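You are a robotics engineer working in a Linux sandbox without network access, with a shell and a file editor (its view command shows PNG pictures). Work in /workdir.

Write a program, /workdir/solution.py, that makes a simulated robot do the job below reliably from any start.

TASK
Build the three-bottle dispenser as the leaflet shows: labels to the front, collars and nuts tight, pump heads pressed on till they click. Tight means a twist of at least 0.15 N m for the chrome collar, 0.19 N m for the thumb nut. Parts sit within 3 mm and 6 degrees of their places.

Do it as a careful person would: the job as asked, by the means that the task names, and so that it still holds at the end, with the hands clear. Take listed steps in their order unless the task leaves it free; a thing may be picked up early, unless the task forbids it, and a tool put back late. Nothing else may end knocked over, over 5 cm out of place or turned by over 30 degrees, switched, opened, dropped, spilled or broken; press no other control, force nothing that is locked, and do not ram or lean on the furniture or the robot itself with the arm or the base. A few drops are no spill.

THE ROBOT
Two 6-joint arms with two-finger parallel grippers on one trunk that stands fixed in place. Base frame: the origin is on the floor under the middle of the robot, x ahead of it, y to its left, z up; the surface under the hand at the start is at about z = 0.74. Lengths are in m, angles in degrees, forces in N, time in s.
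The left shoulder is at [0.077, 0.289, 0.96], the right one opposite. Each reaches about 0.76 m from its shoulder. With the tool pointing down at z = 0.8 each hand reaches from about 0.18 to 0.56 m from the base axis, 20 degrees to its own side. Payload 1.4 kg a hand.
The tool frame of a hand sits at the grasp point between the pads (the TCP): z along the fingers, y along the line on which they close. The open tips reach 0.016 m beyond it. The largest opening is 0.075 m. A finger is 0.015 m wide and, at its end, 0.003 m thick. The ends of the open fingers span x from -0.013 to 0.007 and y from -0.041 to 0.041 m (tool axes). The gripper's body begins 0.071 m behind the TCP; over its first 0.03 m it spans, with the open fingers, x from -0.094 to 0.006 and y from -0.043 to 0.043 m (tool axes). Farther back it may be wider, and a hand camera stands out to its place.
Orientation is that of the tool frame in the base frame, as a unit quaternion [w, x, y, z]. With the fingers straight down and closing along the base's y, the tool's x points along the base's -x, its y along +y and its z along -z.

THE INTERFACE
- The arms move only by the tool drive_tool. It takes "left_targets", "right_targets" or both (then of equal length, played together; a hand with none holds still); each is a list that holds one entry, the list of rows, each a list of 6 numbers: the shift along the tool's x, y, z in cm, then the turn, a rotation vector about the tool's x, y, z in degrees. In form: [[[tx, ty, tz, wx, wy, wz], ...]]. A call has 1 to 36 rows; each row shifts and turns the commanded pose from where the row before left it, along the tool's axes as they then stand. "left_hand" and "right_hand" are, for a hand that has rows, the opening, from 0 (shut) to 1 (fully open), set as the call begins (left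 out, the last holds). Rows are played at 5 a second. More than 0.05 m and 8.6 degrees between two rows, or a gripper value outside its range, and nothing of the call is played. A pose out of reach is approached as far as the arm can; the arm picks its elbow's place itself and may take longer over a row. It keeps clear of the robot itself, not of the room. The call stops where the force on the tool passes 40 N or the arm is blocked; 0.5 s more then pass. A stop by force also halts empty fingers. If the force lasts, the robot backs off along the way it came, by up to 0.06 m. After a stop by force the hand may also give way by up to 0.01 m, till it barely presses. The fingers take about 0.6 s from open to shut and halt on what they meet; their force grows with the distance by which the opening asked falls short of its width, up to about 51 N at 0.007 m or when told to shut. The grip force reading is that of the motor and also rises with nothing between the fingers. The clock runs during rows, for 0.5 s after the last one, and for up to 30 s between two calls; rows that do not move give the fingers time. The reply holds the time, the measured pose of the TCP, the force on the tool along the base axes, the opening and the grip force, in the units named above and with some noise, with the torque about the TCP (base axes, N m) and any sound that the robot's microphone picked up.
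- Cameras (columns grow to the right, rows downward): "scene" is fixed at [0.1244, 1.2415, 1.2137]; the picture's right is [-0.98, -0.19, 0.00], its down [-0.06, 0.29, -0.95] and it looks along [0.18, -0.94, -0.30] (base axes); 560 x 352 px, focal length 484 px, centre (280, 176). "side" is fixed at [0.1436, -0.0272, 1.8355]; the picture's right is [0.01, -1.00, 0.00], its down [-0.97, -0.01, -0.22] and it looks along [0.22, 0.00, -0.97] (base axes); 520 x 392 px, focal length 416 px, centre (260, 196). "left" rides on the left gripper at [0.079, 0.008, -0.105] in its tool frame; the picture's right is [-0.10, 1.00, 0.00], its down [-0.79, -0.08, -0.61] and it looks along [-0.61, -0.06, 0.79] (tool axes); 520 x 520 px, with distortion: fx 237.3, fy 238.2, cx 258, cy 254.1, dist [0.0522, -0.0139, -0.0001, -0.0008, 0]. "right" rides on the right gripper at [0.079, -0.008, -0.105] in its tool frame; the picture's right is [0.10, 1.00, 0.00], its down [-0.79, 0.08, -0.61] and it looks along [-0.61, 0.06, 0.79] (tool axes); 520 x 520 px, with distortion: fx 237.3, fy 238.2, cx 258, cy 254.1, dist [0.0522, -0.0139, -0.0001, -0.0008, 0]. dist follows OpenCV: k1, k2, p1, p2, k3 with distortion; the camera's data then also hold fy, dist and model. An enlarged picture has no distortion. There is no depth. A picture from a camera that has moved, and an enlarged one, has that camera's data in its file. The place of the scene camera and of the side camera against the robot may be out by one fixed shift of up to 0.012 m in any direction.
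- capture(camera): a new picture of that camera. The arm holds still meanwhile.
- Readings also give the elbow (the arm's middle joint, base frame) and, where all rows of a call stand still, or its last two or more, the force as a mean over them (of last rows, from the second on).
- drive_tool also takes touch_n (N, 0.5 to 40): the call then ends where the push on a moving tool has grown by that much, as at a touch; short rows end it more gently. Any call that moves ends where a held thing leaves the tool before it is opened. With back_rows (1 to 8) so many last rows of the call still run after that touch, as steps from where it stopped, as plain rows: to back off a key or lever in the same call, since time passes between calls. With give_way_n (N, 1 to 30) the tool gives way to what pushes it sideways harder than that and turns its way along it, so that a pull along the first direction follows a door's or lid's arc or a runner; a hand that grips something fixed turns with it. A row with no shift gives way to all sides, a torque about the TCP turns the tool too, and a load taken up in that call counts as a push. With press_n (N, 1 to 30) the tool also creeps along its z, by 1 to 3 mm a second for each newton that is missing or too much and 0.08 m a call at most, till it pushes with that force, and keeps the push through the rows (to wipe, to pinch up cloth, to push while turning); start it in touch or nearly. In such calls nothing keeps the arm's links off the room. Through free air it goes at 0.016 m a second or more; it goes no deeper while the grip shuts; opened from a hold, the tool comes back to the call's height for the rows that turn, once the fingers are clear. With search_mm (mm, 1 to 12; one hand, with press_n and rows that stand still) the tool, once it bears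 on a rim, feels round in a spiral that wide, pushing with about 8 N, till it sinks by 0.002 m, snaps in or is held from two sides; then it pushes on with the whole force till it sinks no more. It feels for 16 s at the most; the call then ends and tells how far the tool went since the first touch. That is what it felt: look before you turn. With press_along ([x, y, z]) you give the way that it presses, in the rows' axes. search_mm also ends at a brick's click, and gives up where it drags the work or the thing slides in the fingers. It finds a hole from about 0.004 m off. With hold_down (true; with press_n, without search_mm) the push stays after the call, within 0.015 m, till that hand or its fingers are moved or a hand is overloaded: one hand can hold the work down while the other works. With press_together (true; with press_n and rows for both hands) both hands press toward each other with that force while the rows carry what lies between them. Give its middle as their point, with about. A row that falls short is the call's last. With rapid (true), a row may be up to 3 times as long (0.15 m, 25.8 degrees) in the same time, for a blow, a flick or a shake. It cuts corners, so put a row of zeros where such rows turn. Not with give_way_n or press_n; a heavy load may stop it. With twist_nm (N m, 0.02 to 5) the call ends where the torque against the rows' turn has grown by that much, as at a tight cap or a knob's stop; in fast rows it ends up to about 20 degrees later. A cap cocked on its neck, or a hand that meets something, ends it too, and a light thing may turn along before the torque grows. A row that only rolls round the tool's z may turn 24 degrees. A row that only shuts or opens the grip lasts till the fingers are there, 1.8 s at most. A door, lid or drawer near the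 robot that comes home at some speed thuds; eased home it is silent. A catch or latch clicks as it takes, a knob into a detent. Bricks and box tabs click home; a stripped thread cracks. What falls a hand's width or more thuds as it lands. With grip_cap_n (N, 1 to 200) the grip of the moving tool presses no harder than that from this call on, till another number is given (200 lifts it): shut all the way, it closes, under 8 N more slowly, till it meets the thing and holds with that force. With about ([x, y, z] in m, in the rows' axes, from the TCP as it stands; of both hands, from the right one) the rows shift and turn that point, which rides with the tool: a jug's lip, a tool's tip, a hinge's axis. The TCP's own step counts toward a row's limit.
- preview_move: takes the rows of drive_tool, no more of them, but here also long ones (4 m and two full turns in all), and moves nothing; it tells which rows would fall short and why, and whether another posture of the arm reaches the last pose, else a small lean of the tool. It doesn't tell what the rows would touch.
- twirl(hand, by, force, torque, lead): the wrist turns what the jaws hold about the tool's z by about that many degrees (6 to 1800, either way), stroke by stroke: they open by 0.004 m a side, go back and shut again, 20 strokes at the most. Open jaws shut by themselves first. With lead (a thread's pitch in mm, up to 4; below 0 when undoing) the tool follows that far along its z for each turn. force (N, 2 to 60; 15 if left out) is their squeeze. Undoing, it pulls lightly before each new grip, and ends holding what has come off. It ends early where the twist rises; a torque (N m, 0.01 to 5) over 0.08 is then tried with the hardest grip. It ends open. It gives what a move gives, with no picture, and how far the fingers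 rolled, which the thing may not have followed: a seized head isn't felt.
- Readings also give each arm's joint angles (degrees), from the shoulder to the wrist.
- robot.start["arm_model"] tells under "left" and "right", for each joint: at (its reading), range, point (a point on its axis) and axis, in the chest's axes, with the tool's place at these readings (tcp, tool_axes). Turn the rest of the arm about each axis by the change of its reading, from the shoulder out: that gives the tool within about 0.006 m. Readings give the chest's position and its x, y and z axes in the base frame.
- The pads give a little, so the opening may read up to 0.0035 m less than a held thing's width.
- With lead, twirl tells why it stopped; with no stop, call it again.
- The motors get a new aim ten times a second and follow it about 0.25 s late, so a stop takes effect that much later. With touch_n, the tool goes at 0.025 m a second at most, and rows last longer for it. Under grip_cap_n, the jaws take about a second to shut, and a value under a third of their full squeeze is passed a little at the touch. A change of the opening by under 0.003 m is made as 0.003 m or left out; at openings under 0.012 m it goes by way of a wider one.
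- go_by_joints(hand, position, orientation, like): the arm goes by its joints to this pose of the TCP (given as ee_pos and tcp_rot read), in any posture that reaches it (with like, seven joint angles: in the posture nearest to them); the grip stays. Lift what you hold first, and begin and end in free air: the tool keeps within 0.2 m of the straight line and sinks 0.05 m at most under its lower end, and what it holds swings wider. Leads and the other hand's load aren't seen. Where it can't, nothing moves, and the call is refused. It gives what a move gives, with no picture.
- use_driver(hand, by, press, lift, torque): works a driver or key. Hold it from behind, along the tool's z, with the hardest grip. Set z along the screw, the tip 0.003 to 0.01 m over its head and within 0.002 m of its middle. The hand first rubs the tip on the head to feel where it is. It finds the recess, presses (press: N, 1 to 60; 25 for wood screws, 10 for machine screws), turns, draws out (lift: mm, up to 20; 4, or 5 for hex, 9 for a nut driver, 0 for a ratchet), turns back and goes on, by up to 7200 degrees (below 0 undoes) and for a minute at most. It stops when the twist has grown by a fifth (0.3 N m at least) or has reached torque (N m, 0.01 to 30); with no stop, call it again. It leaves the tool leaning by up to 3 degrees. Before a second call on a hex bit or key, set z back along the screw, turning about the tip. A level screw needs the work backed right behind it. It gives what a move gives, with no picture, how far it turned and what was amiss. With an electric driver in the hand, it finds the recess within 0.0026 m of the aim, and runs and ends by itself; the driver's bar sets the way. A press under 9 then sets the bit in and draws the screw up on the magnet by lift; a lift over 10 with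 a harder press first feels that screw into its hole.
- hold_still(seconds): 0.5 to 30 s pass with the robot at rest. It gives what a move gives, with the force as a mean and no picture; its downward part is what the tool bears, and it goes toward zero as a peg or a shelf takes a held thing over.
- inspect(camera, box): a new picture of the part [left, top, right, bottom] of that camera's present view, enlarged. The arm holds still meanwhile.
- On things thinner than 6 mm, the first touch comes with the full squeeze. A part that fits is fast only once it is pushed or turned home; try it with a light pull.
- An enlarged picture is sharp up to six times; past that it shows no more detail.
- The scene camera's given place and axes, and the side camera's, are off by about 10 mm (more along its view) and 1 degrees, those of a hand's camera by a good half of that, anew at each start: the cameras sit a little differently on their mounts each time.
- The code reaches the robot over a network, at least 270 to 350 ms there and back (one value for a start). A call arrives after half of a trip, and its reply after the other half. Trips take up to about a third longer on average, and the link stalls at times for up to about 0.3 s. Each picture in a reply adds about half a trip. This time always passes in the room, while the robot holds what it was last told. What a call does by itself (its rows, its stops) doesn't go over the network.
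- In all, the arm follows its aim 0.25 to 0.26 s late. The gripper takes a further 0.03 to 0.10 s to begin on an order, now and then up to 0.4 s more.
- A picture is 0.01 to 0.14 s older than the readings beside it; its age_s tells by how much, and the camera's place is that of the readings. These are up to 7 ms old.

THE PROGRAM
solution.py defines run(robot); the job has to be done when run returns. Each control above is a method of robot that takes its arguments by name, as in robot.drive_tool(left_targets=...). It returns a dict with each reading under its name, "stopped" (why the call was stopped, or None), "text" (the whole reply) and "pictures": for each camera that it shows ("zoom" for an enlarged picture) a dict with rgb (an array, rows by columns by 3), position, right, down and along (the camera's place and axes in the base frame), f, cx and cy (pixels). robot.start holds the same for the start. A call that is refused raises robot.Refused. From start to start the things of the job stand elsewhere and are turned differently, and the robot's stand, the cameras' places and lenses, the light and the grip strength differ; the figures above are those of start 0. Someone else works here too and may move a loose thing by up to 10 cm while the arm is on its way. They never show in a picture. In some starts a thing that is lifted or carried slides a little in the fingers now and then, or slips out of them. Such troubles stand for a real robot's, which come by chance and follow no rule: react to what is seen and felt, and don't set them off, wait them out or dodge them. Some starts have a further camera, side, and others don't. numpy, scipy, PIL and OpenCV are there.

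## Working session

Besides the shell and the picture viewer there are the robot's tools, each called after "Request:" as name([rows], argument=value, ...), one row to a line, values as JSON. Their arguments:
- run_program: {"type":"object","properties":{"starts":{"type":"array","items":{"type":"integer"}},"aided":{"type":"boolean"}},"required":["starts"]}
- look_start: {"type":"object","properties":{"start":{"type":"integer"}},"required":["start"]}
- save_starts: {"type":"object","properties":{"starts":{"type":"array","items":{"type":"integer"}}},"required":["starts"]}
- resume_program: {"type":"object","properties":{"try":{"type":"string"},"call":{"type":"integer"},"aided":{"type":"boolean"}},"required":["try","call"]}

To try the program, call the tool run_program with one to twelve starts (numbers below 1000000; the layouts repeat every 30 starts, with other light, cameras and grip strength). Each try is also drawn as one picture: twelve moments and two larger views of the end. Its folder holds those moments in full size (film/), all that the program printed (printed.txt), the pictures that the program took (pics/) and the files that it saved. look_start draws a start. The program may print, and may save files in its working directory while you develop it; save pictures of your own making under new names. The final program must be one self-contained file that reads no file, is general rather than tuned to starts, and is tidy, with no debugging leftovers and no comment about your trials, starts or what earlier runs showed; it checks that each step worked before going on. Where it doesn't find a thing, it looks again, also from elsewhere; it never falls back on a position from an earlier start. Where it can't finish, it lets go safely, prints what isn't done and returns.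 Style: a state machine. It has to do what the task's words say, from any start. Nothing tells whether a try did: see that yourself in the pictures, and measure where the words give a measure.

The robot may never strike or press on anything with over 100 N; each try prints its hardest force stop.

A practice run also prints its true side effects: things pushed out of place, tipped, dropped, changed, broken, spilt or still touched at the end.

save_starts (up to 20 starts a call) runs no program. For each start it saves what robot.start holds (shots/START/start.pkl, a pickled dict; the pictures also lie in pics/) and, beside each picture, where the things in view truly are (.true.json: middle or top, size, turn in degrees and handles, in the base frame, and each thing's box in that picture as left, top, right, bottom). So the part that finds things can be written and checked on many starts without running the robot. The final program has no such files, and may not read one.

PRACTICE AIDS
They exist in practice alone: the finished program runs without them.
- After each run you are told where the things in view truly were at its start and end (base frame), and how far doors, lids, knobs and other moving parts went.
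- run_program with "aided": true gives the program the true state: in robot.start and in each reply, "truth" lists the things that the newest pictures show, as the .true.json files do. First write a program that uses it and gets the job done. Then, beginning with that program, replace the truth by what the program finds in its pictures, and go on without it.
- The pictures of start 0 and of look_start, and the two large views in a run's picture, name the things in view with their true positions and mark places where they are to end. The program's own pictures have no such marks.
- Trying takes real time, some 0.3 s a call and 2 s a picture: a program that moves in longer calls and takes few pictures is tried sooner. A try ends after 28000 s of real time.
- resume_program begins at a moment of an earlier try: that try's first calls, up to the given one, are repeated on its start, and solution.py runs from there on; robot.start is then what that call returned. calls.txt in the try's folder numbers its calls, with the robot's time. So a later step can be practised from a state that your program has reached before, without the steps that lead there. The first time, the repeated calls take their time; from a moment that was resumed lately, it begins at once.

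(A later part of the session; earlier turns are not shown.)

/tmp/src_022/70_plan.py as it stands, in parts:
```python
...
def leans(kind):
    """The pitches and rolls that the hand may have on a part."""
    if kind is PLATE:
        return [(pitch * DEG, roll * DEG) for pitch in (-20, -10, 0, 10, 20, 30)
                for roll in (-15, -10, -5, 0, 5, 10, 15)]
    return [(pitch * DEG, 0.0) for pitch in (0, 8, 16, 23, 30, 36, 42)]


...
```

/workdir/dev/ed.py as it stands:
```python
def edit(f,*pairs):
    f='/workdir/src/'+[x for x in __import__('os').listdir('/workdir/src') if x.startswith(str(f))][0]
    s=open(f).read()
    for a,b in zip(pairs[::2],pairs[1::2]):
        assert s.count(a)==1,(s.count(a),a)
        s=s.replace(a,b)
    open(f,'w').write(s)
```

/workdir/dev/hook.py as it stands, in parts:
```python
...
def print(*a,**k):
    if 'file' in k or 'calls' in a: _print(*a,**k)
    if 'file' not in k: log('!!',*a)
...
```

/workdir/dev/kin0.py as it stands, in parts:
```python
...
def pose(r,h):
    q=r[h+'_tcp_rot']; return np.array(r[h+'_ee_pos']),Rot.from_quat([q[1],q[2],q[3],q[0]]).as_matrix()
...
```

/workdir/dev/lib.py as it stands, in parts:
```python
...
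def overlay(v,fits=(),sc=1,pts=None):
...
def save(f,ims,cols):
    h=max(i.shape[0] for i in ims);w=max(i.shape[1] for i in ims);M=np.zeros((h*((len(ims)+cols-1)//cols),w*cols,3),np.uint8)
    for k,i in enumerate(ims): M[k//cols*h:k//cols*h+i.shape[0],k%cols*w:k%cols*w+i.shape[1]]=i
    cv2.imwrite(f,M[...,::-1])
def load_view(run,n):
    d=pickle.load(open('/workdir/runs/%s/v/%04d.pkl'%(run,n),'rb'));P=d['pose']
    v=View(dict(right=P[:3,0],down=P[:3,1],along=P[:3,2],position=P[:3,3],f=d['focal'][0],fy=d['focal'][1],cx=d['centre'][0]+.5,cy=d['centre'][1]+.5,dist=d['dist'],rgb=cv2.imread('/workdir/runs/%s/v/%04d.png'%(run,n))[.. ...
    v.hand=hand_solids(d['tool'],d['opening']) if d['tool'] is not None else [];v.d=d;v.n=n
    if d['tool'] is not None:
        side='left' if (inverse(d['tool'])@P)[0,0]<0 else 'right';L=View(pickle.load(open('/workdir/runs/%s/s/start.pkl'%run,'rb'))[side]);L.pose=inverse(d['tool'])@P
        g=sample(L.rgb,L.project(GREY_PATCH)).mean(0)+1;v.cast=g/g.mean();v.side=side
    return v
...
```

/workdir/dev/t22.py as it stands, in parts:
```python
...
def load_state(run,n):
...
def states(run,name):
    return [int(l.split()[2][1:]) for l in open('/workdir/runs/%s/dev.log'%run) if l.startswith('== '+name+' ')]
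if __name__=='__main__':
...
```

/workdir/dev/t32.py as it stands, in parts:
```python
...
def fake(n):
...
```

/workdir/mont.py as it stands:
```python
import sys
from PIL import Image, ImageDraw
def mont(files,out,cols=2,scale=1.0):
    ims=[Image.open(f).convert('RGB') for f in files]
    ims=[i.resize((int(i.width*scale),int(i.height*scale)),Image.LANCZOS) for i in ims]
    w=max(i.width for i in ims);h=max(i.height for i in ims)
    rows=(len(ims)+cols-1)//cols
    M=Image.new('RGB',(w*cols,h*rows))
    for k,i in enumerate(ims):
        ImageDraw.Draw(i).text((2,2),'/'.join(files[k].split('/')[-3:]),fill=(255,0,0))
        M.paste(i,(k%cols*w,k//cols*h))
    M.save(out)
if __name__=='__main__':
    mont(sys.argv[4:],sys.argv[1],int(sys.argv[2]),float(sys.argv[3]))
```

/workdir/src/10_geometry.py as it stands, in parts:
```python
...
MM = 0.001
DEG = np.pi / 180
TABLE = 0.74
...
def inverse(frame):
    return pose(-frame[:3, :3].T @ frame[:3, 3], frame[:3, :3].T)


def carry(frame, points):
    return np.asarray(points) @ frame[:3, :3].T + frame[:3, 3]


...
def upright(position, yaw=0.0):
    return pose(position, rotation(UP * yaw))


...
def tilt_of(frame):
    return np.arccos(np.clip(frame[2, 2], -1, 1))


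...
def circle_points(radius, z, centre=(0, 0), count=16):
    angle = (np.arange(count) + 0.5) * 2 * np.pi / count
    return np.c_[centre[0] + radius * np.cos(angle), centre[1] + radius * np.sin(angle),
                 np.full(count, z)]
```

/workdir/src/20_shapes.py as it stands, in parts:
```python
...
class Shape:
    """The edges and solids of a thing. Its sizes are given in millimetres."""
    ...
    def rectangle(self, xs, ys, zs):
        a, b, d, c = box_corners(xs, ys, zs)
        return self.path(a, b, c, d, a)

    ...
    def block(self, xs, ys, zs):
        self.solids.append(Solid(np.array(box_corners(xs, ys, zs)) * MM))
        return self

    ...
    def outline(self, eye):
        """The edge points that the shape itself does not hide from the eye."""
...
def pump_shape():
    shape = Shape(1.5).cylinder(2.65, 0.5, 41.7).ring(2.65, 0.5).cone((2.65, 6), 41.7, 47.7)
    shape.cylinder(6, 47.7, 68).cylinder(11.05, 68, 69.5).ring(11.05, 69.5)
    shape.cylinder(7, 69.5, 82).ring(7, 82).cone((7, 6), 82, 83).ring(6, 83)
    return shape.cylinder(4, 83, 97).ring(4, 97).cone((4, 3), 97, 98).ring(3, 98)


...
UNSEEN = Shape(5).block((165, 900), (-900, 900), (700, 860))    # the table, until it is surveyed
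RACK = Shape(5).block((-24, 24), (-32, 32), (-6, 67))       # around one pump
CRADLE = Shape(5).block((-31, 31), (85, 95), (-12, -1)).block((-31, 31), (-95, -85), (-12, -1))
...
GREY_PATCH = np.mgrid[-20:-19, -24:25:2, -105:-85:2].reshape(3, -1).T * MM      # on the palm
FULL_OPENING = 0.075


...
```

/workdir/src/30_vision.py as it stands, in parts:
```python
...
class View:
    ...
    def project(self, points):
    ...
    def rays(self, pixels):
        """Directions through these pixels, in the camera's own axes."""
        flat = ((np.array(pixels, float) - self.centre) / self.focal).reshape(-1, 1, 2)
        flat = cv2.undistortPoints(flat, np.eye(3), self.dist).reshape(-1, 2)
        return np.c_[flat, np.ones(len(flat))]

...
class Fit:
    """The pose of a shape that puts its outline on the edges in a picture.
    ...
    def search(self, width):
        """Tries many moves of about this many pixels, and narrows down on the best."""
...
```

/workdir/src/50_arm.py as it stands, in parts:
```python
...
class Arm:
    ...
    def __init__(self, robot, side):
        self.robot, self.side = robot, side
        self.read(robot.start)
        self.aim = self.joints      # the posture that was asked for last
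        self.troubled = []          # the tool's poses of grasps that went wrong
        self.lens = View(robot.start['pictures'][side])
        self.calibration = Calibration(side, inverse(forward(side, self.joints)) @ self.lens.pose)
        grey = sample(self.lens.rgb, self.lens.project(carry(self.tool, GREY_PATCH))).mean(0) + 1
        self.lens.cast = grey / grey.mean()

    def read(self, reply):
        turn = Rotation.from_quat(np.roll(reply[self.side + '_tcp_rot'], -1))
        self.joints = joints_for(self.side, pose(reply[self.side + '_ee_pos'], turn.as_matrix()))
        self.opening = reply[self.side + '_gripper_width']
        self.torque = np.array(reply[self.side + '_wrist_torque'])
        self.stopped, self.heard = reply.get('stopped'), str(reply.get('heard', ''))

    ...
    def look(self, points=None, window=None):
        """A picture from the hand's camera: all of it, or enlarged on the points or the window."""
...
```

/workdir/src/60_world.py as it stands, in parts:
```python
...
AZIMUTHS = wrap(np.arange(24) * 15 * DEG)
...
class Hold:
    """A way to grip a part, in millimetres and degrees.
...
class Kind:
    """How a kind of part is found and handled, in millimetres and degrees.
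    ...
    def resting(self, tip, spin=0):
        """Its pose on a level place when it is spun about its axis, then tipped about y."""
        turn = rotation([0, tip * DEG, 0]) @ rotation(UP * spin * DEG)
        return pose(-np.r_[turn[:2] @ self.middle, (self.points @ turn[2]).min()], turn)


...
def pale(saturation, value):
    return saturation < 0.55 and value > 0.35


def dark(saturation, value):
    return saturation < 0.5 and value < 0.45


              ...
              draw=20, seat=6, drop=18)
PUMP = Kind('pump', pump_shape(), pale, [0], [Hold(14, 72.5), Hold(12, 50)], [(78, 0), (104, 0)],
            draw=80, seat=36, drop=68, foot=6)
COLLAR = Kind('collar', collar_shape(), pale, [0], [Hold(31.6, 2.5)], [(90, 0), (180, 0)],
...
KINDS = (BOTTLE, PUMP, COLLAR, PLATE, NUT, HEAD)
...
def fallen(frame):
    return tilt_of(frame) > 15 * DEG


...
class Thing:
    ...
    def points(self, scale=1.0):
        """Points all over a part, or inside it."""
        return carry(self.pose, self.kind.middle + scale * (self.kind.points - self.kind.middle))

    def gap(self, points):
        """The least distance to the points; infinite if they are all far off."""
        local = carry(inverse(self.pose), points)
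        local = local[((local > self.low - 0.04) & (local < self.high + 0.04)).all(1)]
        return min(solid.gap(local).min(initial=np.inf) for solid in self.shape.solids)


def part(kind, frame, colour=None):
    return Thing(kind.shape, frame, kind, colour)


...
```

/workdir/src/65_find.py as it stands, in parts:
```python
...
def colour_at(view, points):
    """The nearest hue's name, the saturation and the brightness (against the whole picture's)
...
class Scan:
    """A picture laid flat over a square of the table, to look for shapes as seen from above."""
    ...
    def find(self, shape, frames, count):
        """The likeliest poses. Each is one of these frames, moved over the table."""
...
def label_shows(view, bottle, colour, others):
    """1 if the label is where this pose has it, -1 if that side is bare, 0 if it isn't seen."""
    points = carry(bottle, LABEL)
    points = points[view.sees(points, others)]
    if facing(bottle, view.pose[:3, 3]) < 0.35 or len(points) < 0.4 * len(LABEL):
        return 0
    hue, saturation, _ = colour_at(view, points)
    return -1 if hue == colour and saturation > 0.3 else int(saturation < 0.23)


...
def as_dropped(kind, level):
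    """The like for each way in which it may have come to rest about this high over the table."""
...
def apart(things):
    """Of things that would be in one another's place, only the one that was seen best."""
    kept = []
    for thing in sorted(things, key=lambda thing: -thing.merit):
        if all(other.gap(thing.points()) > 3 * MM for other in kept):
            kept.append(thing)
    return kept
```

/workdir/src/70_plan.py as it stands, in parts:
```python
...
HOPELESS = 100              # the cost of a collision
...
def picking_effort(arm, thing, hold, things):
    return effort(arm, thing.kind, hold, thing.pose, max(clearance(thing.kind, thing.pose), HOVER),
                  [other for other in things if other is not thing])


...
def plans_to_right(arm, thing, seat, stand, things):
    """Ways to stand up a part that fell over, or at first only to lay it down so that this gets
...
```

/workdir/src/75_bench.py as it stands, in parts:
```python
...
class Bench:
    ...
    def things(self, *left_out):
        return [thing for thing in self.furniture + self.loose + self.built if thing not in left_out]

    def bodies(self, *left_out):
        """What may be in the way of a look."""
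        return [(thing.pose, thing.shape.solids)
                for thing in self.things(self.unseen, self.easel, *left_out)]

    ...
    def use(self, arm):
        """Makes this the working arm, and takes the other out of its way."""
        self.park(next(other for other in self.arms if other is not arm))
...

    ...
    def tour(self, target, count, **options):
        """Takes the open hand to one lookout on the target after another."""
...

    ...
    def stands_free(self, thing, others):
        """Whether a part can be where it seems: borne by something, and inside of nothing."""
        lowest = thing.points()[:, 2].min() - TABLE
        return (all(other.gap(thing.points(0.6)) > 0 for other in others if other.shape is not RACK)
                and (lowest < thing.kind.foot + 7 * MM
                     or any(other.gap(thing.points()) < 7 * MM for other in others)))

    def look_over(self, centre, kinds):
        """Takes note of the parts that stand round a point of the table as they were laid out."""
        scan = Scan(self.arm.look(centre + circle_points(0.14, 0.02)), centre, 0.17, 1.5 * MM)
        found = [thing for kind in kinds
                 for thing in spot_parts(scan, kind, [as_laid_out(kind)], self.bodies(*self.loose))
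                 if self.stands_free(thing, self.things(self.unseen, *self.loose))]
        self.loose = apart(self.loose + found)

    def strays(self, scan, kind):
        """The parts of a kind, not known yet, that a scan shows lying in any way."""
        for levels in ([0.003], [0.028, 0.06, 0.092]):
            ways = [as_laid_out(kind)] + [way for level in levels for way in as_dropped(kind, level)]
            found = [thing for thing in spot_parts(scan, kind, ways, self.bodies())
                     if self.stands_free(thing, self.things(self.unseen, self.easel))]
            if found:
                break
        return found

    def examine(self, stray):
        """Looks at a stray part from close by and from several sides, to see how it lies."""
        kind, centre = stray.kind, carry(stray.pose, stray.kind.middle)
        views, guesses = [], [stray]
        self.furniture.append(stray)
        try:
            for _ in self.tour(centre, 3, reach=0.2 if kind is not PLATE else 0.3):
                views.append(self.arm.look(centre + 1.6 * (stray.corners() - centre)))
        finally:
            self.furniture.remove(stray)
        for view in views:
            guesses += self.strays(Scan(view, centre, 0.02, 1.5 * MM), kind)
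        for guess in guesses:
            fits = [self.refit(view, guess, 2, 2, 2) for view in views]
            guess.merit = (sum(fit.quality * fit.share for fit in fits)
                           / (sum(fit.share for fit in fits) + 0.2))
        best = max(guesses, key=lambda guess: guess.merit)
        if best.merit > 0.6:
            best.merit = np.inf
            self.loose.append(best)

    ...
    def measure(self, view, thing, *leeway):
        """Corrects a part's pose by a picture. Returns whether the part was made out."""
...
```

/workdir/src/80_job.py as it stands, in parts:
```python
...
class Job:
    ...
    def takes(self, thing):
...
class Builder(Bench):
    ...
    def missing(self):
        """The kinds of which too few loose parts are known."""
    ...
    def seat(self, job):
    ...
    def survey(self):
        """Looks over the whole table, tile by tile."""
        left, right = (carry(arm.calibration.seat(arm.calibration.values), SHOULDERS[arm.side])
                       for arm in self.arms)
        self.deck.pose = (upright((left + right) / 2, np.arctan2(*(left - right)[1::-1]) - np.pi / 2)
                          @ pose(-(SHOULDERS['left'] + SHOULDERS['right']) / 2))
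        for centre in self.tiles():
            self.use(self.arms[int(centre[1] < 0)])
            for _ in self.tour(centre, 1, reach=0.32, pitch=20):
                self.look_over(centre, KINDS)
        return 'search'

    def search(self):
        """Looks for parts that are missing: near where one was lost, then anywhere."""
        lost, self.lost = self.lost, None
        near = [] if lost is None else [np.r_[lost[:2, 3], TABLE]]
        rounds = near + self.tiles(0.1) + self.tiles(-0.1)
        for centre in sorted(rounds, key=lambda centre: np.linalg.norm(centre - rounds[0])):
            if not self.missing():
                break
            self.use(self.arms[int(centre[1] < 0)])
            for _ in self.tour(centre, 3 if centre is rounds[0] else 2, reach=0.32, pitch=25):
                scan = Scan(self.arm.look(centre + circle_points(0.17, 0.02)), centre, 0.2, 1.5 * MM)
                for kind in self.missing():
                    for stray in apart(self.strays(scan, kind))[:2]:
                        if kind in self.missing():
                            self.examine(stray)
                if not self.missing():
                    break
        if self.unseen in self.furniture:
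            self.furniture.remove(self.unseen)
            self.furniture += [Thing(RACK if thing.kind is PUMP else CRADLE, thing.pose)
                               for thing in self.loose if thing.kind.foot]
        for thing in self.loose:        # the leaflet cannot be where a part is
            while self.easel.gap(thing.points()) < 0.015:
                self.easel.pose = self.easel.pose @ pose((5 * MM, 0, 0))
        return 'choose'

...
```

```bash
cd /workdir && python3 - <<'E'
exec(open('/workdir/dev/ed.py').read())
edit(50,"self.lens.cast = grey / grey.mean()","self.lens.cast = grey / grey.mean() / HAND_TINT")
edit(20,"FULL_OPENING = 0.075\n","HAND_TINT = np.array([0.975, 1, 1.03])\nFULL_OPENING = 0.075\n")
edit(65,"saturation > 0.3 else int(saturation < 0.23)","saturation > 0.28 else int(saturation < 0.24)")
edit(60,"saturation < 0.55 and value > 0.35","saturation < 0.6 and value > 0.35")
E
awk '/DROP/{c++} c==1' runs/027_start17/dev.log | grep -E "found|!!|== search" | cut -c1-150 | head -50; python3 mont.py pics/m.png 4 0.7 runs/027_start17/v/01{57,59,61,63}.png $(ls runs/027_start3/v/10[45]*.png | tail -n +2 | head -4) $(ls runs/027_start15/v/09[45]*.png | tail -n +2 | head -4) 2>&1 | tail -1
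```

```text
!! DROP at [  39. -291.   12.]
!! bring: dropped
== search @160 382s real280 pump 62
  v163 found [('pump', '', 56, [518.0, -248.0], 77), ('pump', '', 57, [671.0, -139.0], 84), ('pump', '', 57, [511.0, -249.0], 89)]
  v167 found [('pump', '', 50, [613.0, -123.0], 111)]
  v171 found [('pump', '', 41, [510.0, -256.0], 85)]
  v171 found [('pump', '', 34, [391.0, -97.0], 112), ('pump', '', 39, [633.0, -117.0], 113), ('pump', '', 52, [393.0, 11.0], 81), ('pump', '', 54, [39
  v180 found [('pump', '', 66, [371.0, -76.0], 100)]
  v187 found [('pump', '', 89, [516.0, -249.0], 80)]
  v187 found [('pump', '', 35, [551.0, -154.0], 106)]
  v189 found [('pump', '', 52, [518.0, -248.0], 78)]
  v189 found [('pump', '', 69, [615.0, -186.0], 111), ('pump', '', 57, [634.0, -253.0], 98), ('pump', '', 46, [590.0, -253.0], 99), ('pump', '', 40, [
  v191 found [('pump', '', 38, [459.0, -155.0], 104), ('pump', '', 71, [397.0, -93.0], 73), ('pump', '', 56, [396.0, -135.0], 69), ('pump', '', 43, [4
  v207 found [('pump', '', 55, [517.0, -248.0], 78)]
  v207 found [('pump', '', 101, [612.0, -186.0], 108), ('pump', '', 52, [638.0, -252.0], 104), ('pump', '', 67, [602.0, -157.0], 107), ('pump', '', 40
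  v209 found [('pump', '', 45, [394.0, -102.0], 103), ('pump', '', 67, [397.0, -93.0], 73), ('pump', '', 49, [593.0, -105.0], 104), ('pump', '', 37, [
  v225 found [('pump', '', 71, [511.0, -252.0], 83), ('pump', '', 78, [519.0, -249.0], 83)]
  v227 found [('pump', '', 99, [518.0, -248.0], 82)]
  v229 found [('pump', '', 59, [513.0, -249.0], 85)]
  v229 found [('pump', '', 37, [502.0, -263.0], 118), ('pump', '', 36, [515.0, -264.0], 103)]
  v232 found [('pump', '', 129, [513.0, -250.0], 83)]
  v232 found [('pump', '', 67, [512.0, -246.0], 82)]
!! choose: there is no way to bring the pump at 62 mm
== search @237 765s real609 pump 62
  v240 found [('pump', '', 66, [663.0, -60.0], 107)]
  v242 found [('pump', '', 48, [390.0, 44.0], 79), ('pump', '', 29, [406.0, -88.0], 108), ('pump', '', 54, [396.0, -13.0], 82), ('pump', '', 41, [406.
  v244 found [('pump', '', 66, [383.0, 4.0], 68)]
  v251 found [('pump', '', 108, [515.0, -249.0], 82), ('pump', '', 58, [689.0, -143.0], 101)]
  v253 found [('pump', '', 55, [517.0, -248.0], 78)]
  v253 found [('pump', '', 94, [613.0, -186.0], 108), ('pump', '', 92, [603.0, -157.0], 107)]
  v255 found [('pump', '', 46, [398.0, -101.0], 112), ('pump', '', 63, [394.0, -24.0], 77), ('pump', '', 62, [397.0, -93.0], 73), ('pump', '', 62, [40
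  v264 found [('pump', '', 64, [388.0, 8.0], 77)]
  v271 found [('pump', '', 53, [518.0, -248.0], 78), ('pump', '', 58, [723.0, -190.0], 87)]
  v273 found [('pump', '', 34, [511.0, -257.0], 93)]
  v273 found [('pump', '', 66, [396.0, -93.0], 73), ('pump', '', 72, [403.0, -115.0], 98), ('pump', '', 53, [592.0, -106.0], 105), ('pump', '', 56, [3
  v282 found [('pump', '', 38, [386.0, 5.0], 112), ('pump', '', 63, [655.0, 123.0], 98), ('pump', '', 42, [397.0, -28.0], 108)]
  v284 found [('pump', '', 63, [380.0, -9.0], 112)]
  v292 found [('pump', '', 41, [461.0, -85.0], 100)]
  v301 found [('pump', '', 26, [392.0, 67.0], 110), ('pump', '', 37, [390.0, -12.0], 102), ('pump', '', 42, [396.0, -21.0], 107), ('pump', '', 64, [65
  v310 found [('pump', '', 40, [455.0, -57.0], 74), ('pump', '', 42, [461.0, -88.0], 105)]
  v319 found [('pump', '', 71, [513.0, -251.0], 82), ('pump', '', 81, [521.0, -248.0], 82)]
  v321 found [('pump', '', 81, [517.0, -248.0], 83)]
  v326 found [('pump', '', 127, [515.0, -249.0], 83)]
!! choose: there is no way to bring the pump at 62 mm
== search @331 1225s real1044 pump 62
  v334 found [('pump', '', 68, [516.0, -248.0], 75)]
  v334 found [('pump', '', 55, [660.0, -169.0], 108), ('pump', '', 80, [606.0, -148.0], 108), ('pump', '', 63, [562.0, -118.0], 84), ('pump', '', 37, 
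  v344 found [('pump', '', 28, [400.0, -86.0], 112), ('pump', '', 29, [457.0, -67.0], 107), ('pump', '', 34, [431.0, -159.0], 105), ('pump', '', 38, [
  v360 found [('pump', '', 142, [515.0, -249.0], 82)]
  v360 found [('pump', '', 38, [638.0, -199.0], 100)]
FileNotFoundError: [Errno 2] No such file or directory: 'runs/027_start17/v/0157.png'
```

```bash
cd /workdir && python3 mont.py pics/m.png 4 0.7 runs/027_start17/v/0{163,171,232,326}.png $(ls runs/027_start3/v/10[45]*.png | tail -n +2 | head -4) $(ls runs/027_start15/v/09[45]*.png | tail -n +2 | head -4) 2>&1 | tail -1
```

```text
(no output)
```

View /workdir/pics/m.png

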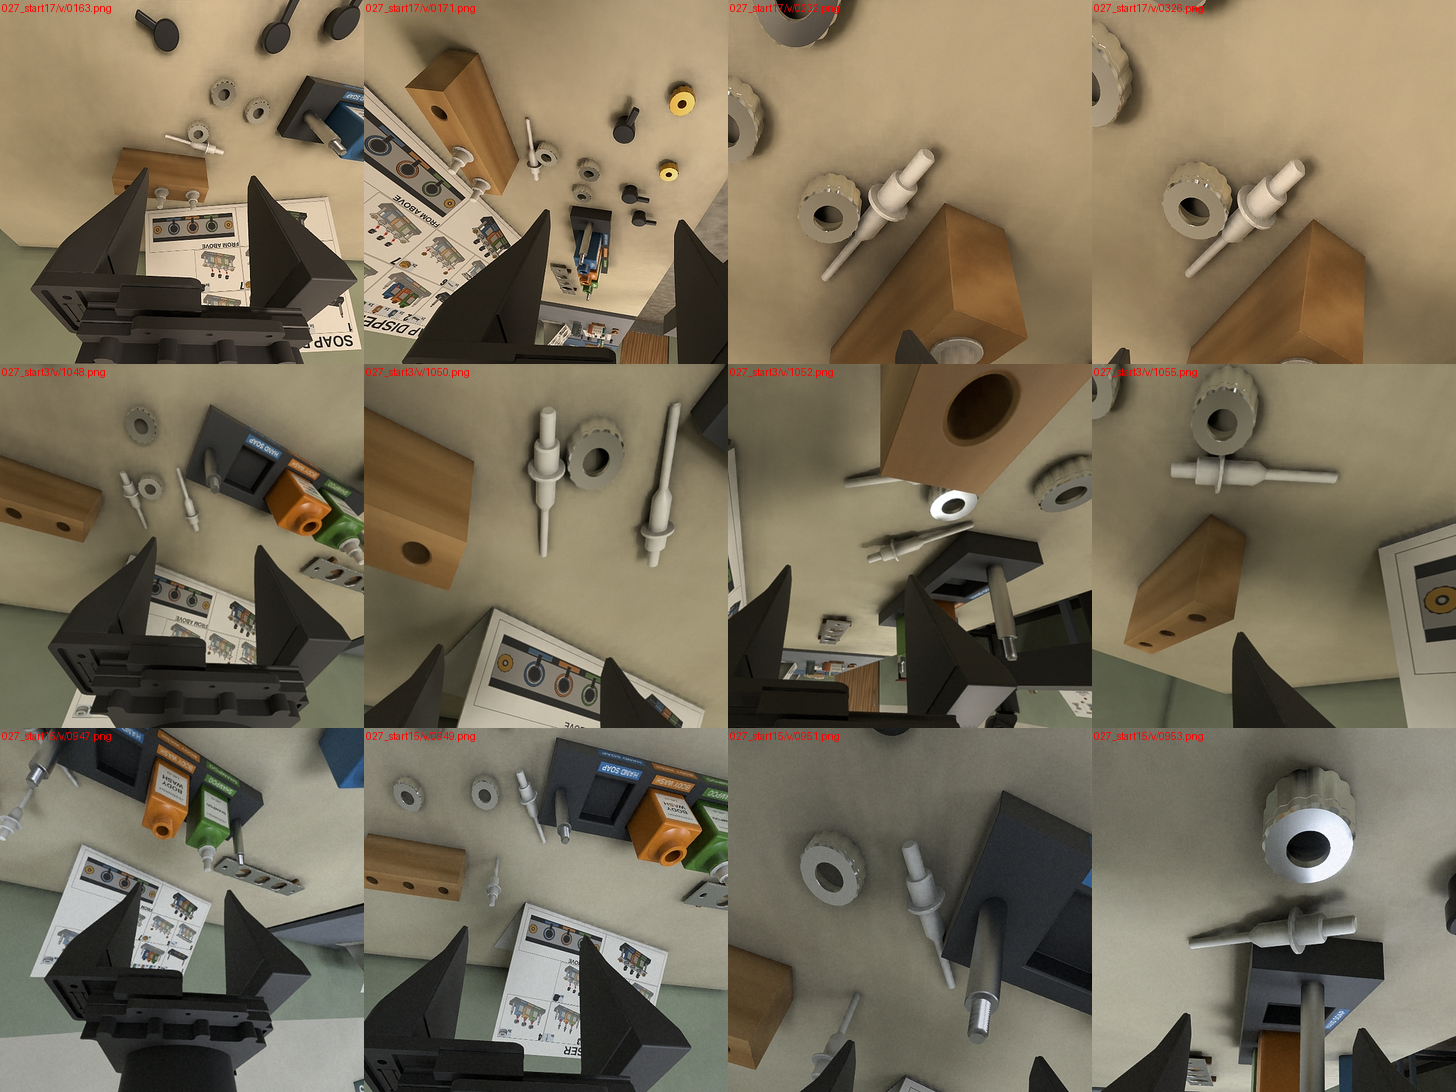

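```bash
cd /workdir && cat dev/t36.py; cat > dev/t40.py <<'E'
exec(open('/workdir/dev/t22.py').read().split("if __name__")[0])
ims=[]
for run,s,ns in (('027_start17',143,(171,)),('027_start3',1032,(1055,1048)),('027_start15',932,(949,))):
  b=load_state(run,s);P=b.stand.pose@pose((.130,-.300,0))
  for n in ns:
    v=load_view(run,n)
    sh=Shape(4).block((-17,17),(-72,72),(0,72))
    for z in(0,72): sh.rectangle((-17,17),(-72,72),(z,))
    pts=carry(P,sh.outline(carry(inverse(P),v.pose[:3,3]))[:,:3]);u=v.project(pts);a=np.maximum(u.min(0)-15,0).astype(int);c=(u.max(0)+15).astype(int)
    ims.append(overlay(v,sc=2,pts=pts)[a[1]*2:c[1]*2,a[0]*2:c[0]*2])
save('/workdir/pics/m.png',ims,4)
E
python3 dev/t40.py
```

```text
exec(open('/workdir/dev/t32.py').read().split("if __name__=='__main__':\n  for n")[0])
seed=int(sys.argv[1]);rng=np.random.default_rng(seed)
for trial in range(int(sys.argv[2])):
    n=rng.integers(20);b=fake(n);kind=globals()[rng.choice(sys.argv[3].split(','))]
    ok=True
    for j in b.jobs:
        if j.kind is kind: break
        c=[t for t in b.loose if j.takes(t)]
        th=c[0] if c else part(j.kind,np.eye(4))
        if c: b.loose.remove(th)
        b.built.append(th);j.thing=th;th.pose=b.seat(j)
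    c=[t for t in b.loose if j.takes(t)]
    if not c: continue
    th=c[0];o=th.pose[:3,3].copy();fall=kind.falls[rng.integers(len(kind.falls))]
    if kind is PUMP: fall=(83,0) if rng.random()<.6 else (104,0)
    while True:
        at=o+(b.seat(j)[:3,3]-o)*rng.random()*.7+rng.normal(size=3)*.04;at[2]=TABLE
        th.pose=upright(at,rng.uniform(0,2*np.pi))@kind.resting(*fall)
        if all(x.gap(th.points())>0.002 for x in b.things(th)) and at[0]>.19: break
    out=['%d %s %s at %s yaw %.0f:'%(n,kind.name,fall,at[:2].round(2),np.arctan2(*th.pose[1::-1,2])/DEG)];th.label_known=True
    if len(sys.argv)>4:
        if str(trial) not in sys.argv[4].split(','): continue
        print(out,[(o.kind.name if o.kind else 'F',round(o.gap(th.points())*1000)) for o in b.things(th) if o.gap(th.points())<.04])
        for a in b.arms:
            for h in kind.holds:
                T=picking_effort(a,th,h,b.things());i=np.unravel_index(T.argmin(),T.shape);print(a.side,kind.holds.index(h),T.min(),h.leans[i[0]]/DEG,AZIMUTHS[i[1]]/DEG,np.isfinite(T).sum())
            if kind is PLATE: print(' seat',placing_effort(a,kind,b.seat(j),b.things(th)).min(1).reshape(6,-1)[:,4])
        continue
    try:
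        for k in range(5):
            out.append(step_job(b))
            if j.thing: break
            T=th.pose;t=tilt_of(T)/DEG;mid=carry(T,kind.middle);mid[2]=TABLE
            if t<45: th.pose=upright((*T[:2,3],TABLE),yaw_of(T))
            else: th.pose=upright(mid,np.arctan2(*T[1::-1,2]))@kind.resting(*(kind.falls[0] if kind is not HEAD else (90,107*np.sign((T[:3,0]@np.cross(UP,T[:3,2]))))))
    except Trouble as e: out.append('!!%s'%e)
    print(trial,' '.join(out),flush=True)
```

View /workdir/pics/m.png

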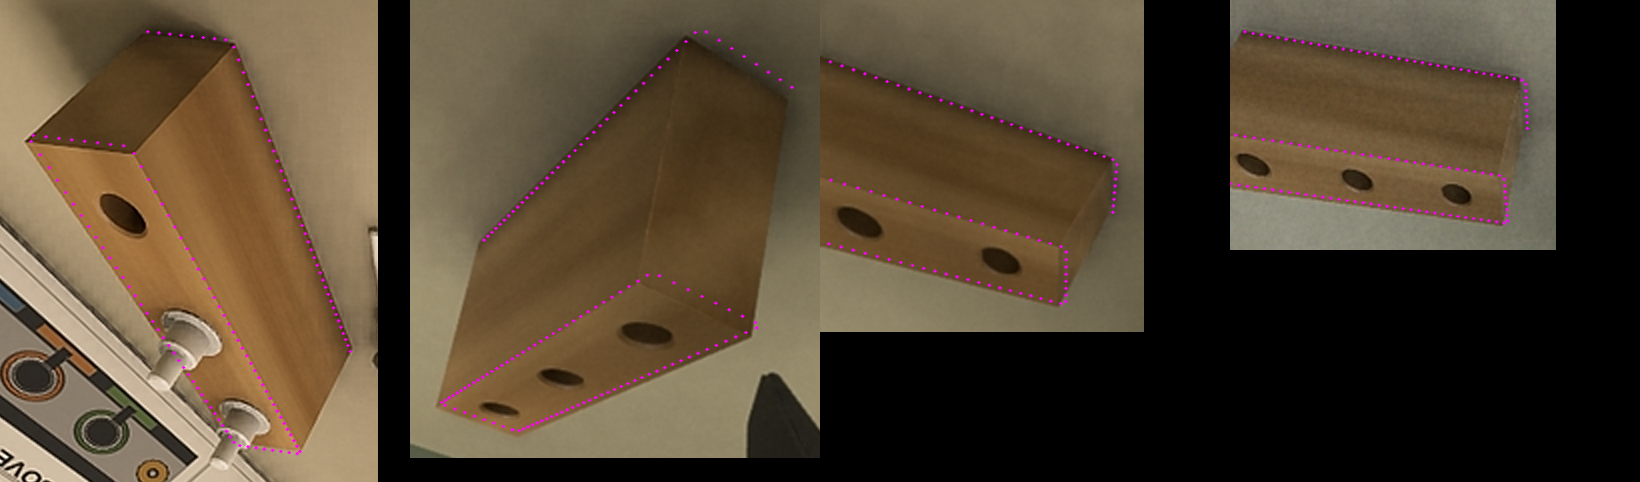

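```bash
cd /workdir && python3 - <<'E'
exec(open('/workdir/dev/ed.py').read())
edit(20,"block((-24, 24), (-32, 32), (-6, 67))","block((-18, 18), (-25, 25), (-6, 66))")
edit(80,"""            self.furniture += [Thing(RACK if thing.kind is PUMP else CRADLE, thing.pose)
                               for thing in self.loose if thing.kind.foot]""","""            self.furniture += [Thing(RACK if thing.kind is PUMP else CRADLE,
                                     pose(thing.pose[:3, 3], self.stand.pose[:3, :3]))
                               for thing in self.loose if thing.kind.foot]""")
edit(60,"""PUMP = Kind('pump', pump_shape(), pale, [0], [Hold(14, 72.5), Hold(12, 50)], [(78, 0), (104, 0)],
            draw=80""","""PUMP = Kind('pump', pump_shape(), white, [0],
            [Hold(14, 72.5), Hold(12, 50), Hold(8, 85), Hold(5.3, 27), Hold(5.3, 5)],
            [(82, 0), (104, 0)], draw=80""",
"""def dark(""","""def white(saturation, value):
    return saturation < 0.25 and value > 0.5


def dark(""")
E
cat > dev/t42.py <<'E'
exec(open('/workdir/dev/t32.py').read().split("if __name__=='__main__':\n  for n")[0])
import collections
def case(rng,kind):
  while True:
    n=rng.integers(20);b=fake(n)
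    if not b: continue
    for j in b.jobs:
        if j.kind is kind: break
        c=[t for t in b.loose if j.takes(t)]
        th=c[0] if c else part(j.kind,np.eye(4))
        if c: b.loose.remove(th)
        b.built.append(th);j.thing=th;th.pose=b.seat(j)
    c=[t for t in b.loose if j.takes(t)]
    if not c: continue
    th=c[rng.integers(len(c))];o=th.pose[:3,3].copy();fall=kind.falls[rng.integers(len(kind.falls)) if kind is not PUMP else 0]
    if UPRIGHT: fall=(0,0)
    while True:
        at=o+(b.seat(j)[:3,3]-o)*rng.random()*.8+rng.normal(size=3)*.03-(.02,0,0);at[2]=TABLE
        th.pose=upright(at,rng.uniform(0,2*np.pi))@kind.resting(*fall)
        if all(x.gap(th.points())>0.0005 for x in b.things(th)) and at[0]>.19: break
    th.label_known=True
    return n,b,j,th
UPRIGHT='up' in sys.argv
def nm(o): return o.kind.name if o.kind else next(k for k,v in globals().items() if v is o.shape)
if __name__=='__main__':
  rng=np.random.default_rng(int(sys.argv[1]));kind=globals()[sys.argv[3]];C=collections.Counter()
  for trial in range(int(sys.argv[2])):
    n,b,j,th=case(rng,kind)
    c=[min(picking_effort(a,th,h,b.things()).min() for a in b.arms) for h in kind.holds]
    k=next((i for i,x in enumerate(c) if x<HOPELESS),-1);C[k]+=1
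    if k<0: print(trial,n,'stand',b.stand.pose[:2,3],'at',(carry(inverse(b.stand.pose)@th.pose,kind.middle)[:2]*1000).round(),'yaw %.0f'%(np.arctan2(*th.pose[1::-1,2])/DEG),[(nm(o),round(o.gap(th.points())*1000)) for o in b.things(th) if o.gap(th.points())<.03])
  print(kind.name,sorted(C.items()))
E
export OMP_NUM_THREADS=1; (python3 dev/t42.py 1 40 PUMP >/tmp/a & python3 dev/t42.py 2 40 PUMP > /tmp/b; wait); cat /tmp/a /tmp/b
```

```text
pump [(0, 36), (1, 2), (2, 1), (3, 1)]
8 16 stand [0.42 0.  ] at [ 101. -298.] yaw 97 [('RACK', 2), ('RACK', 2), ('RACK', 5), ('pump', 27), ('pump', 21)]
pump [(-1, 1), (0, 28), (1, 9), (2, 2)]
```

```bash
cd /workdir && cat > dev/t43.py <<'E'
exec(open('/workdir/dev/t42.py').read().split("if __name__=='__main__':\n  rng")[0])
import re
for run in sys.argv[1:]:
    L=open('/workdir/runs/%s/dev.log'%run).read()
    n=int(re.search(r'== choose @(\d+).*\n!! choose: there is no way',L).group(1))
    b=load_state(run,n);F=[x for x in pickle.load(open('/workdir/runs/%s/v/%04d.pkl'%(run,n),'rb'))['fits']]
    for k in (2,4): F+=pickle.load(open('/workdir/runs/%s/v/%04d.pkl'%(run,n-k),'rb'))['fits']
    kind=b.job.kind;th=part(kind,max(F,key=lambda x:x['quality'])['pose']);b.loose.append(th)
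    print(run,n,(carry(inverse(b.stand.pose)@th.pose,kind.middle)*1000).round(),'yaw %.0f tilt %.0f'%(np.arctan2(*th.pose[1::-1,2])/DEG,tilt_of(th.pose)/DEG),th.pose[2,:3],[(nm(o),round(o.gap(th.points())*1000)) for o in b.things(th) if o.gap(th.points())<.04])
    for a in b.arms:
        print(a.side,[(round(T.min(),1),round(h.leans[T.min(1).argmin(),0]/DEG),round(AZIMUTHS[T.min(0).argmin()]/DEG)) for h in kind.holds for T in [picking_effort(a,th,h,b.things())]].__repr__().replace('np.float64',''))
        t0=time.time();P=plans_to_right(a,th,b.seat(b.job),b.stand,b.things());print('  ',P and min(p.cost for p in P),time.time()-t0)
E
python3 dev/t43.py 027_start3 027_start15 027_start17
```

```text
Traceback (most recent call last):
  File "/workdir/dev/t43.py", line 7, in <module>
    for k in (2,4): F+=pickle.load(open('/workdir/runs/%s/v/%04d.pkl'%(run,n-k),'rb'))['fits']
                                   ~~~~^^^^^^^^^^^^^^^^^^^^^^^^^^^^^^^^^^^^^^^^^^^^^^
FileNotFoundError: [Errno 2] No such file or directory: '/workdir/runs/027_start3/v/1053.pkl'
```

```bash
cd /workdir && python3 - <<'E'
s=open('dev/t43.py').read()
s=s.replace("    for k in (2,4): F+=","    for k in [k for k in range(1,7) if glob.glob('/workdir/runs/%s/v/%04d.pkl'%(run,n-k))]: F+=")
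open('dev/t43.py','w').write(s)
E
python3 dev/t43.py 027_start3 027_start15 027_start17
```

```text
027_start3 1055 [ 109. -183.    6.] yaw -152 tilt 83 [-0.99  0.01  0.12] [('EASEL', 19), ('RACK', 25), ('collar', -2)]
left [((inf), -145, 0), ((inf), -145, 0), ((inf), -145, 0), ((inf), -145, 0), ((inf), -145, 0)]
   [] 0.030615568161010742
right [((212.3), -75, -180), ((310.5), -75, -180), ((2.9), -54, -180), ((204.0), -46, -180), ((203.7), -62, -180)]
   10.030286443766347 9.487053871154785
027_start15 956 [  33. -139.    8.] yaw -150 tilt 83 [-0.99 -0.04  0.13] [('STAND', 2), ('head', 22), ('collar', 28)]
left [((inf), -145, 0), ((inf), -145, 0), ((inf), -145, 0), ((inf), -145, 0), ((inf), -145, 0)]
   [] 0.027159929275512695
right [((9.1), -62, 165), ((312.2), -46, -180), ((2.9), -46, -180), ((322.5), -46, 165), ((11.1), -54, 165)]
   10.56269000014883 8.734203577041626
027_start17 232 [  81. -257.    7.] yaw 88 tilt 83 [-0.99  0.01  0.12] [('RACK', 37), ('RACK', 28), ('RACK', 20), ('collar', -5), ('pump', 37)]
left [((inf), -145, 0), ((inf), -145, 0), ((8.1), -46, 165), ((inf), -145, 0), ((inf), -145, 0)]
   15.212811029146796 5.8106689453125
right [((5.9), 75, -15), ((316.7), 90, -15), ((3.4), 75, 0), ((216.8), 105, -15), ((6.3), -90, 165)]
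   8.542392070702665 11.540691137313843
```

```bash
cd /workdir && python3 - <<'E'
exec(open('/workdir/dev/ed.py').read())
edit(60,"""    def gap(self, points):
        \"\"\"The least""","""    def encloses(self, points):
        local = carry(inverse(self.pose), points)
        return np.any([solid.gap(local) < 0 for solid in self.shape.solids], 0)

    def gap(self, points):
        \"\"\"The least""")
edit(75,"""        return (all(other.gap(thing.points(0.6)) > 0 for other in others if other.shape is not RACK)
                and (lowest < thing.kind.foot + 7 * MM
                     or any(other.gap(thing.points()) < 7 * MM for other in others)))""",
"""        sunk = sum(other.encloses(thing.points(0.6)).mean() for other in others
                   if other.shape is not RACK or fallen(thing.pose))
        return sunk < 0.3 and lowest > -7 * MM and (
            lowest < thing.kind.foot + 7 * MM or any(other.gap(thing.points()) < 7 * MM for other in others))""",
"""                     if self.stands_free(thing, self.things(self.unseen, self.easel))]""",
"""                     if self.stands_free(thing, self.things(self.unseen, self.easel))
                     and not self.easel.encloses(thing.points() - (0.03, 0, 0)).any()]""",
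"""        for view in views:
            guesses +=""","""        for view in views:
            for other in self.loose:        # it may have bumped into these
                if other.gap(stray.points()) < 0.01:
                    self.measure(view, other, 4, 1, 6)
            guesses +=""")
edit(80,"""        near = [] if lost is None else [np.r_[lost[:2, 3], TABLE]]
        rounds = near + self.tiles(0.1) + self.tiles(-0.1)
        for centre in sorted(rounds, key=lambda centre: np.linalg.norm(centre - rounds[0])):
            if not self.missing():
                break
            self.use(self.arms[int(centre[1] < 0)])
            for _ in self.tour(centre, 3 if centre is rounds[0] else 2, reach=0.32, pitch=25):
                scan = Scan(self.arm.look(centre + circle_points(0.17, 0.02)), centre, 0.2, 1.5 * MM)
                for kind in self.missing():
                    for stray in apart(self.strays(scan, kind))[:2]:
                        if kind in self.missing():
                            self.examine(stray)
                if not self.missing():
                    break
""","""        first = np.r_[(self.stand.pose if lost is None else lost)[:2, 3], TABLE]
        tiles = sorted(self.tiles(0.1) + self.tiles(-0.1), key=lambda tile: np.linalg.norm(tile - first))
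        for scan in self.scans([(first, 0.09, 2), (first, 0.17, 3)] + [(tile, 0.15, 2) for tile in tiles]):
            for kind in self.missing():
                for stray in apart(self.strays(scan, kind))[:2]:
                    if kind in self.missing():
                        self.examine(stray)
""","""    def search(self):""","""    def scans(self, rounds):
        \"\"\"Scans of the table for as long as parts are missing. Each round has its middle, its
        radius and a number of looks.\"\"\"
        for centre, radius, count in rounds:
            if self.missing():
                self.use(self.arms[int(centre[1] < 0)])
                for _ in self.tour(centre, count, reach=0.18 + 0.8 * radius, pitch=30, seed=self.troubles):
                    yield self.scan(centre, radius)
                    if not self.missing():
                        break

    def search(self):""")
edit(75,"""    def look_over(self, centre, kinds):
        \"\"\"Takes note of the parts that stand round a point of the table as they were laid out.\"\"\"
        scan = Scan(self.arm.look(centre + circle_points(0.14, 0.02)), centre, 0.17, 1.5 * MM)
        found = [thing for kind in kinds
""","""    def scan(self, centre, radius):
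        return Scan(self.arm.look(centre + circle_points(radius, 0.02)), centre, radius + 0.03, 1.5 * MM)

    def look_over(self, centre):
        \"\"\"Takes note of the parts that stand round a point of the table as they were laid out.\"\"\"
        scan = self.scan(centre, 0.14)
        found = [thing for kind in KINDS
""")
edit(80,"self.look_over(centre, KINDS)","self.look_over(centre)")
E
cat > dev/t44.py <<'E'
exec(open('/workdir/dev/t22.py').read().split("if __name__")[0])
run,s=sys.argv[1],int(sys.argv[2]);b=load_state(run,s);kind=b.job.kind
for n in map(int,sys.argv[3:]):
    v=load_view(run,n);e=v.pose[:3,3];d=v.pose[:3,:3]@v.rays([v.size/2])[0];c=e+d*(TABLE-e[2])/d[2];t0=time.time()
    print(n,[(round(t.merit),(carry(t.pose,kind.middle)/MM).round().tolist(),round(tilt_of(t.pose)/DEG)) for t in apart(b.strays(Scan(v,c,.2,1.5*MM),kind))],'%.1fs'%(time.time()-t0))
E
python3 dev/t44.py 027_start17 160 163 171 180 187 189 191 207 209 240 242 255 273 282 301
```

```text
163 [] 8.3s
171 [(73, [391.0, -18.0, 808.0], 98), (60, [393.0, 3.0, 779.0], 82)] 5.8s
180 [] 5.5s
187 [(85, [516.0, -201.0, 748.0], 80)] 2.1s
189 [] 6.4s
191 [(69, [395.0, -40.0, 809.0], 78)] 5.5s
207 [] 6.8s
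209 [(70, [395.0, -38.0, 809.0], 72)] 5.9s
240 [] 7.0s
242 [(54, [401.0, -61.0, 807.0], 82), (51, [396.0, -1.0, 777.0], 83)] 6.3s
255 [(66, [395.0, -39.0, 810.0], 73)] 5.5s
273 [(66, [395.0, -38.0, 809.0], 71)] 5.4s
282 [(14, [601.0, -12.0, 791.0], 0)] 1.9s
301 [] 6.9s
```

```bash
cd /workdir && cat > dev/t45.py <<'E'
exec(open('/workdir/dev/t22.py').read().split("if __name__")[0])
b=load_state('027_start17',160);kind=PUMP
for n in (163,171,189,207,229):
    v=load_view('027_start17',n);scan=Scan(v,np.array([.513,-.2,TABLE]),.03,1.5*MM)
    for frames,spread in as_dropped(kind,.003)[:1]:
        for g in scan.find(kind.shape,frames,3):
            f=Fit(v,kind.shape,g,spread,b.bodies(),carry(g,kind.middle));f2=Fit(v,kind.shape,g,spread*[1,1,.3,.3,.3,1],b.bodies(),carry(g,kind.middle))
            print(n,carry(g,kind.middle)*1e3,np.round(colour_at(v,carry(g,kind.skin))[1:],2),'q%.2f sh%.2f n%d'%(f.quality,f.share,f.count),carry(f.pose,kind.middle)*1e3,b.stands_free(part(kind,f.pose),b.things(b.unseen,b.easel)),'q%.2f'%f2.quality)
E
python3 dev/t45.py
```

```text
163 [ 514.5  -201.5   752.29] [0.02 1.2 ] q0.69 sh0.89 n133 [ 517.04 -200.59  745.32] False q0.64
163 [ 541.5  -225.5   752.29] [0.48 0.61] q0.53 sh0.95 n120 [ 540.82 -226.48  753.93] True q0.48
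163 [ 541.5  -207.5   752.29] [0.32 0.65] q0.46 sh0.77 n78 [ 543.29 -210.65  753.  ] True q0.44
171 [ 516.   -207.5   752.29] [0.15 0.87] q0.59 sh0.81 n87 [ 515.98 -206.03  744.66] False q0.65
171 [ 517.5  -224.    752.29] [0.18 0.82] q0.29 sh0.93 n64 [ 517.94 -222.91  753.78] True q0.29
171 [ 534.   -230.    752.29] [0.2  0.68] q0.45 sh1.00 n94 [ 533.87 -229.04  750.93] True q0.43
189 [ 514.5  -201.5   752.29] [0.04 1.27] q0.68 sh0.89 n131 [ 517.43 -200.36  743.47] False q0.67
189 [ 541.5  -227.    752.29] [0.47 0.67] q0.46 sh0.65 n73 [ 545.21 -224.61  753.44] True q0.44
189 [ 541.5  -195.5   752.29] [0.16 0.92] q0.33 sh0.78 n56 [ 543.17 -195.09  753.86] True q0.30
207 [ 514.5  -201.5   752.29] [0.05 1.27] q0.68 sh0.89 n132 [ 516.89 -200.66  744.18] False q0.68
207 [ 541.5  -227.    752.29] [0.48 0.69] q0.46 sh0.65 n71 [ 544.74 -225.07  753.94] True q0.48
207 [ 541.5  -195.5   752.29] [0.15 0.91] q0.34 sh0.73 n52 [ 543.63 -198.97  753.14] True q0.38
229 [ 516.   -209.    752.29] [0.08 0.9 ] q0.60 sh0.84 n84 [ 514.76 -202.29  748.81] True q0.80
229 [ 516.   -191.    752.29] [0.12 1.03] q0.69 sh0.81 n95 [ 517.19 -191.17  741.44] False q0.80
229 [ 537.   -218.    752.29] [0.16 0.89] q0.37 sh0.88 n61 [ 537.57 -217.76  745.02] True q0.35
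```

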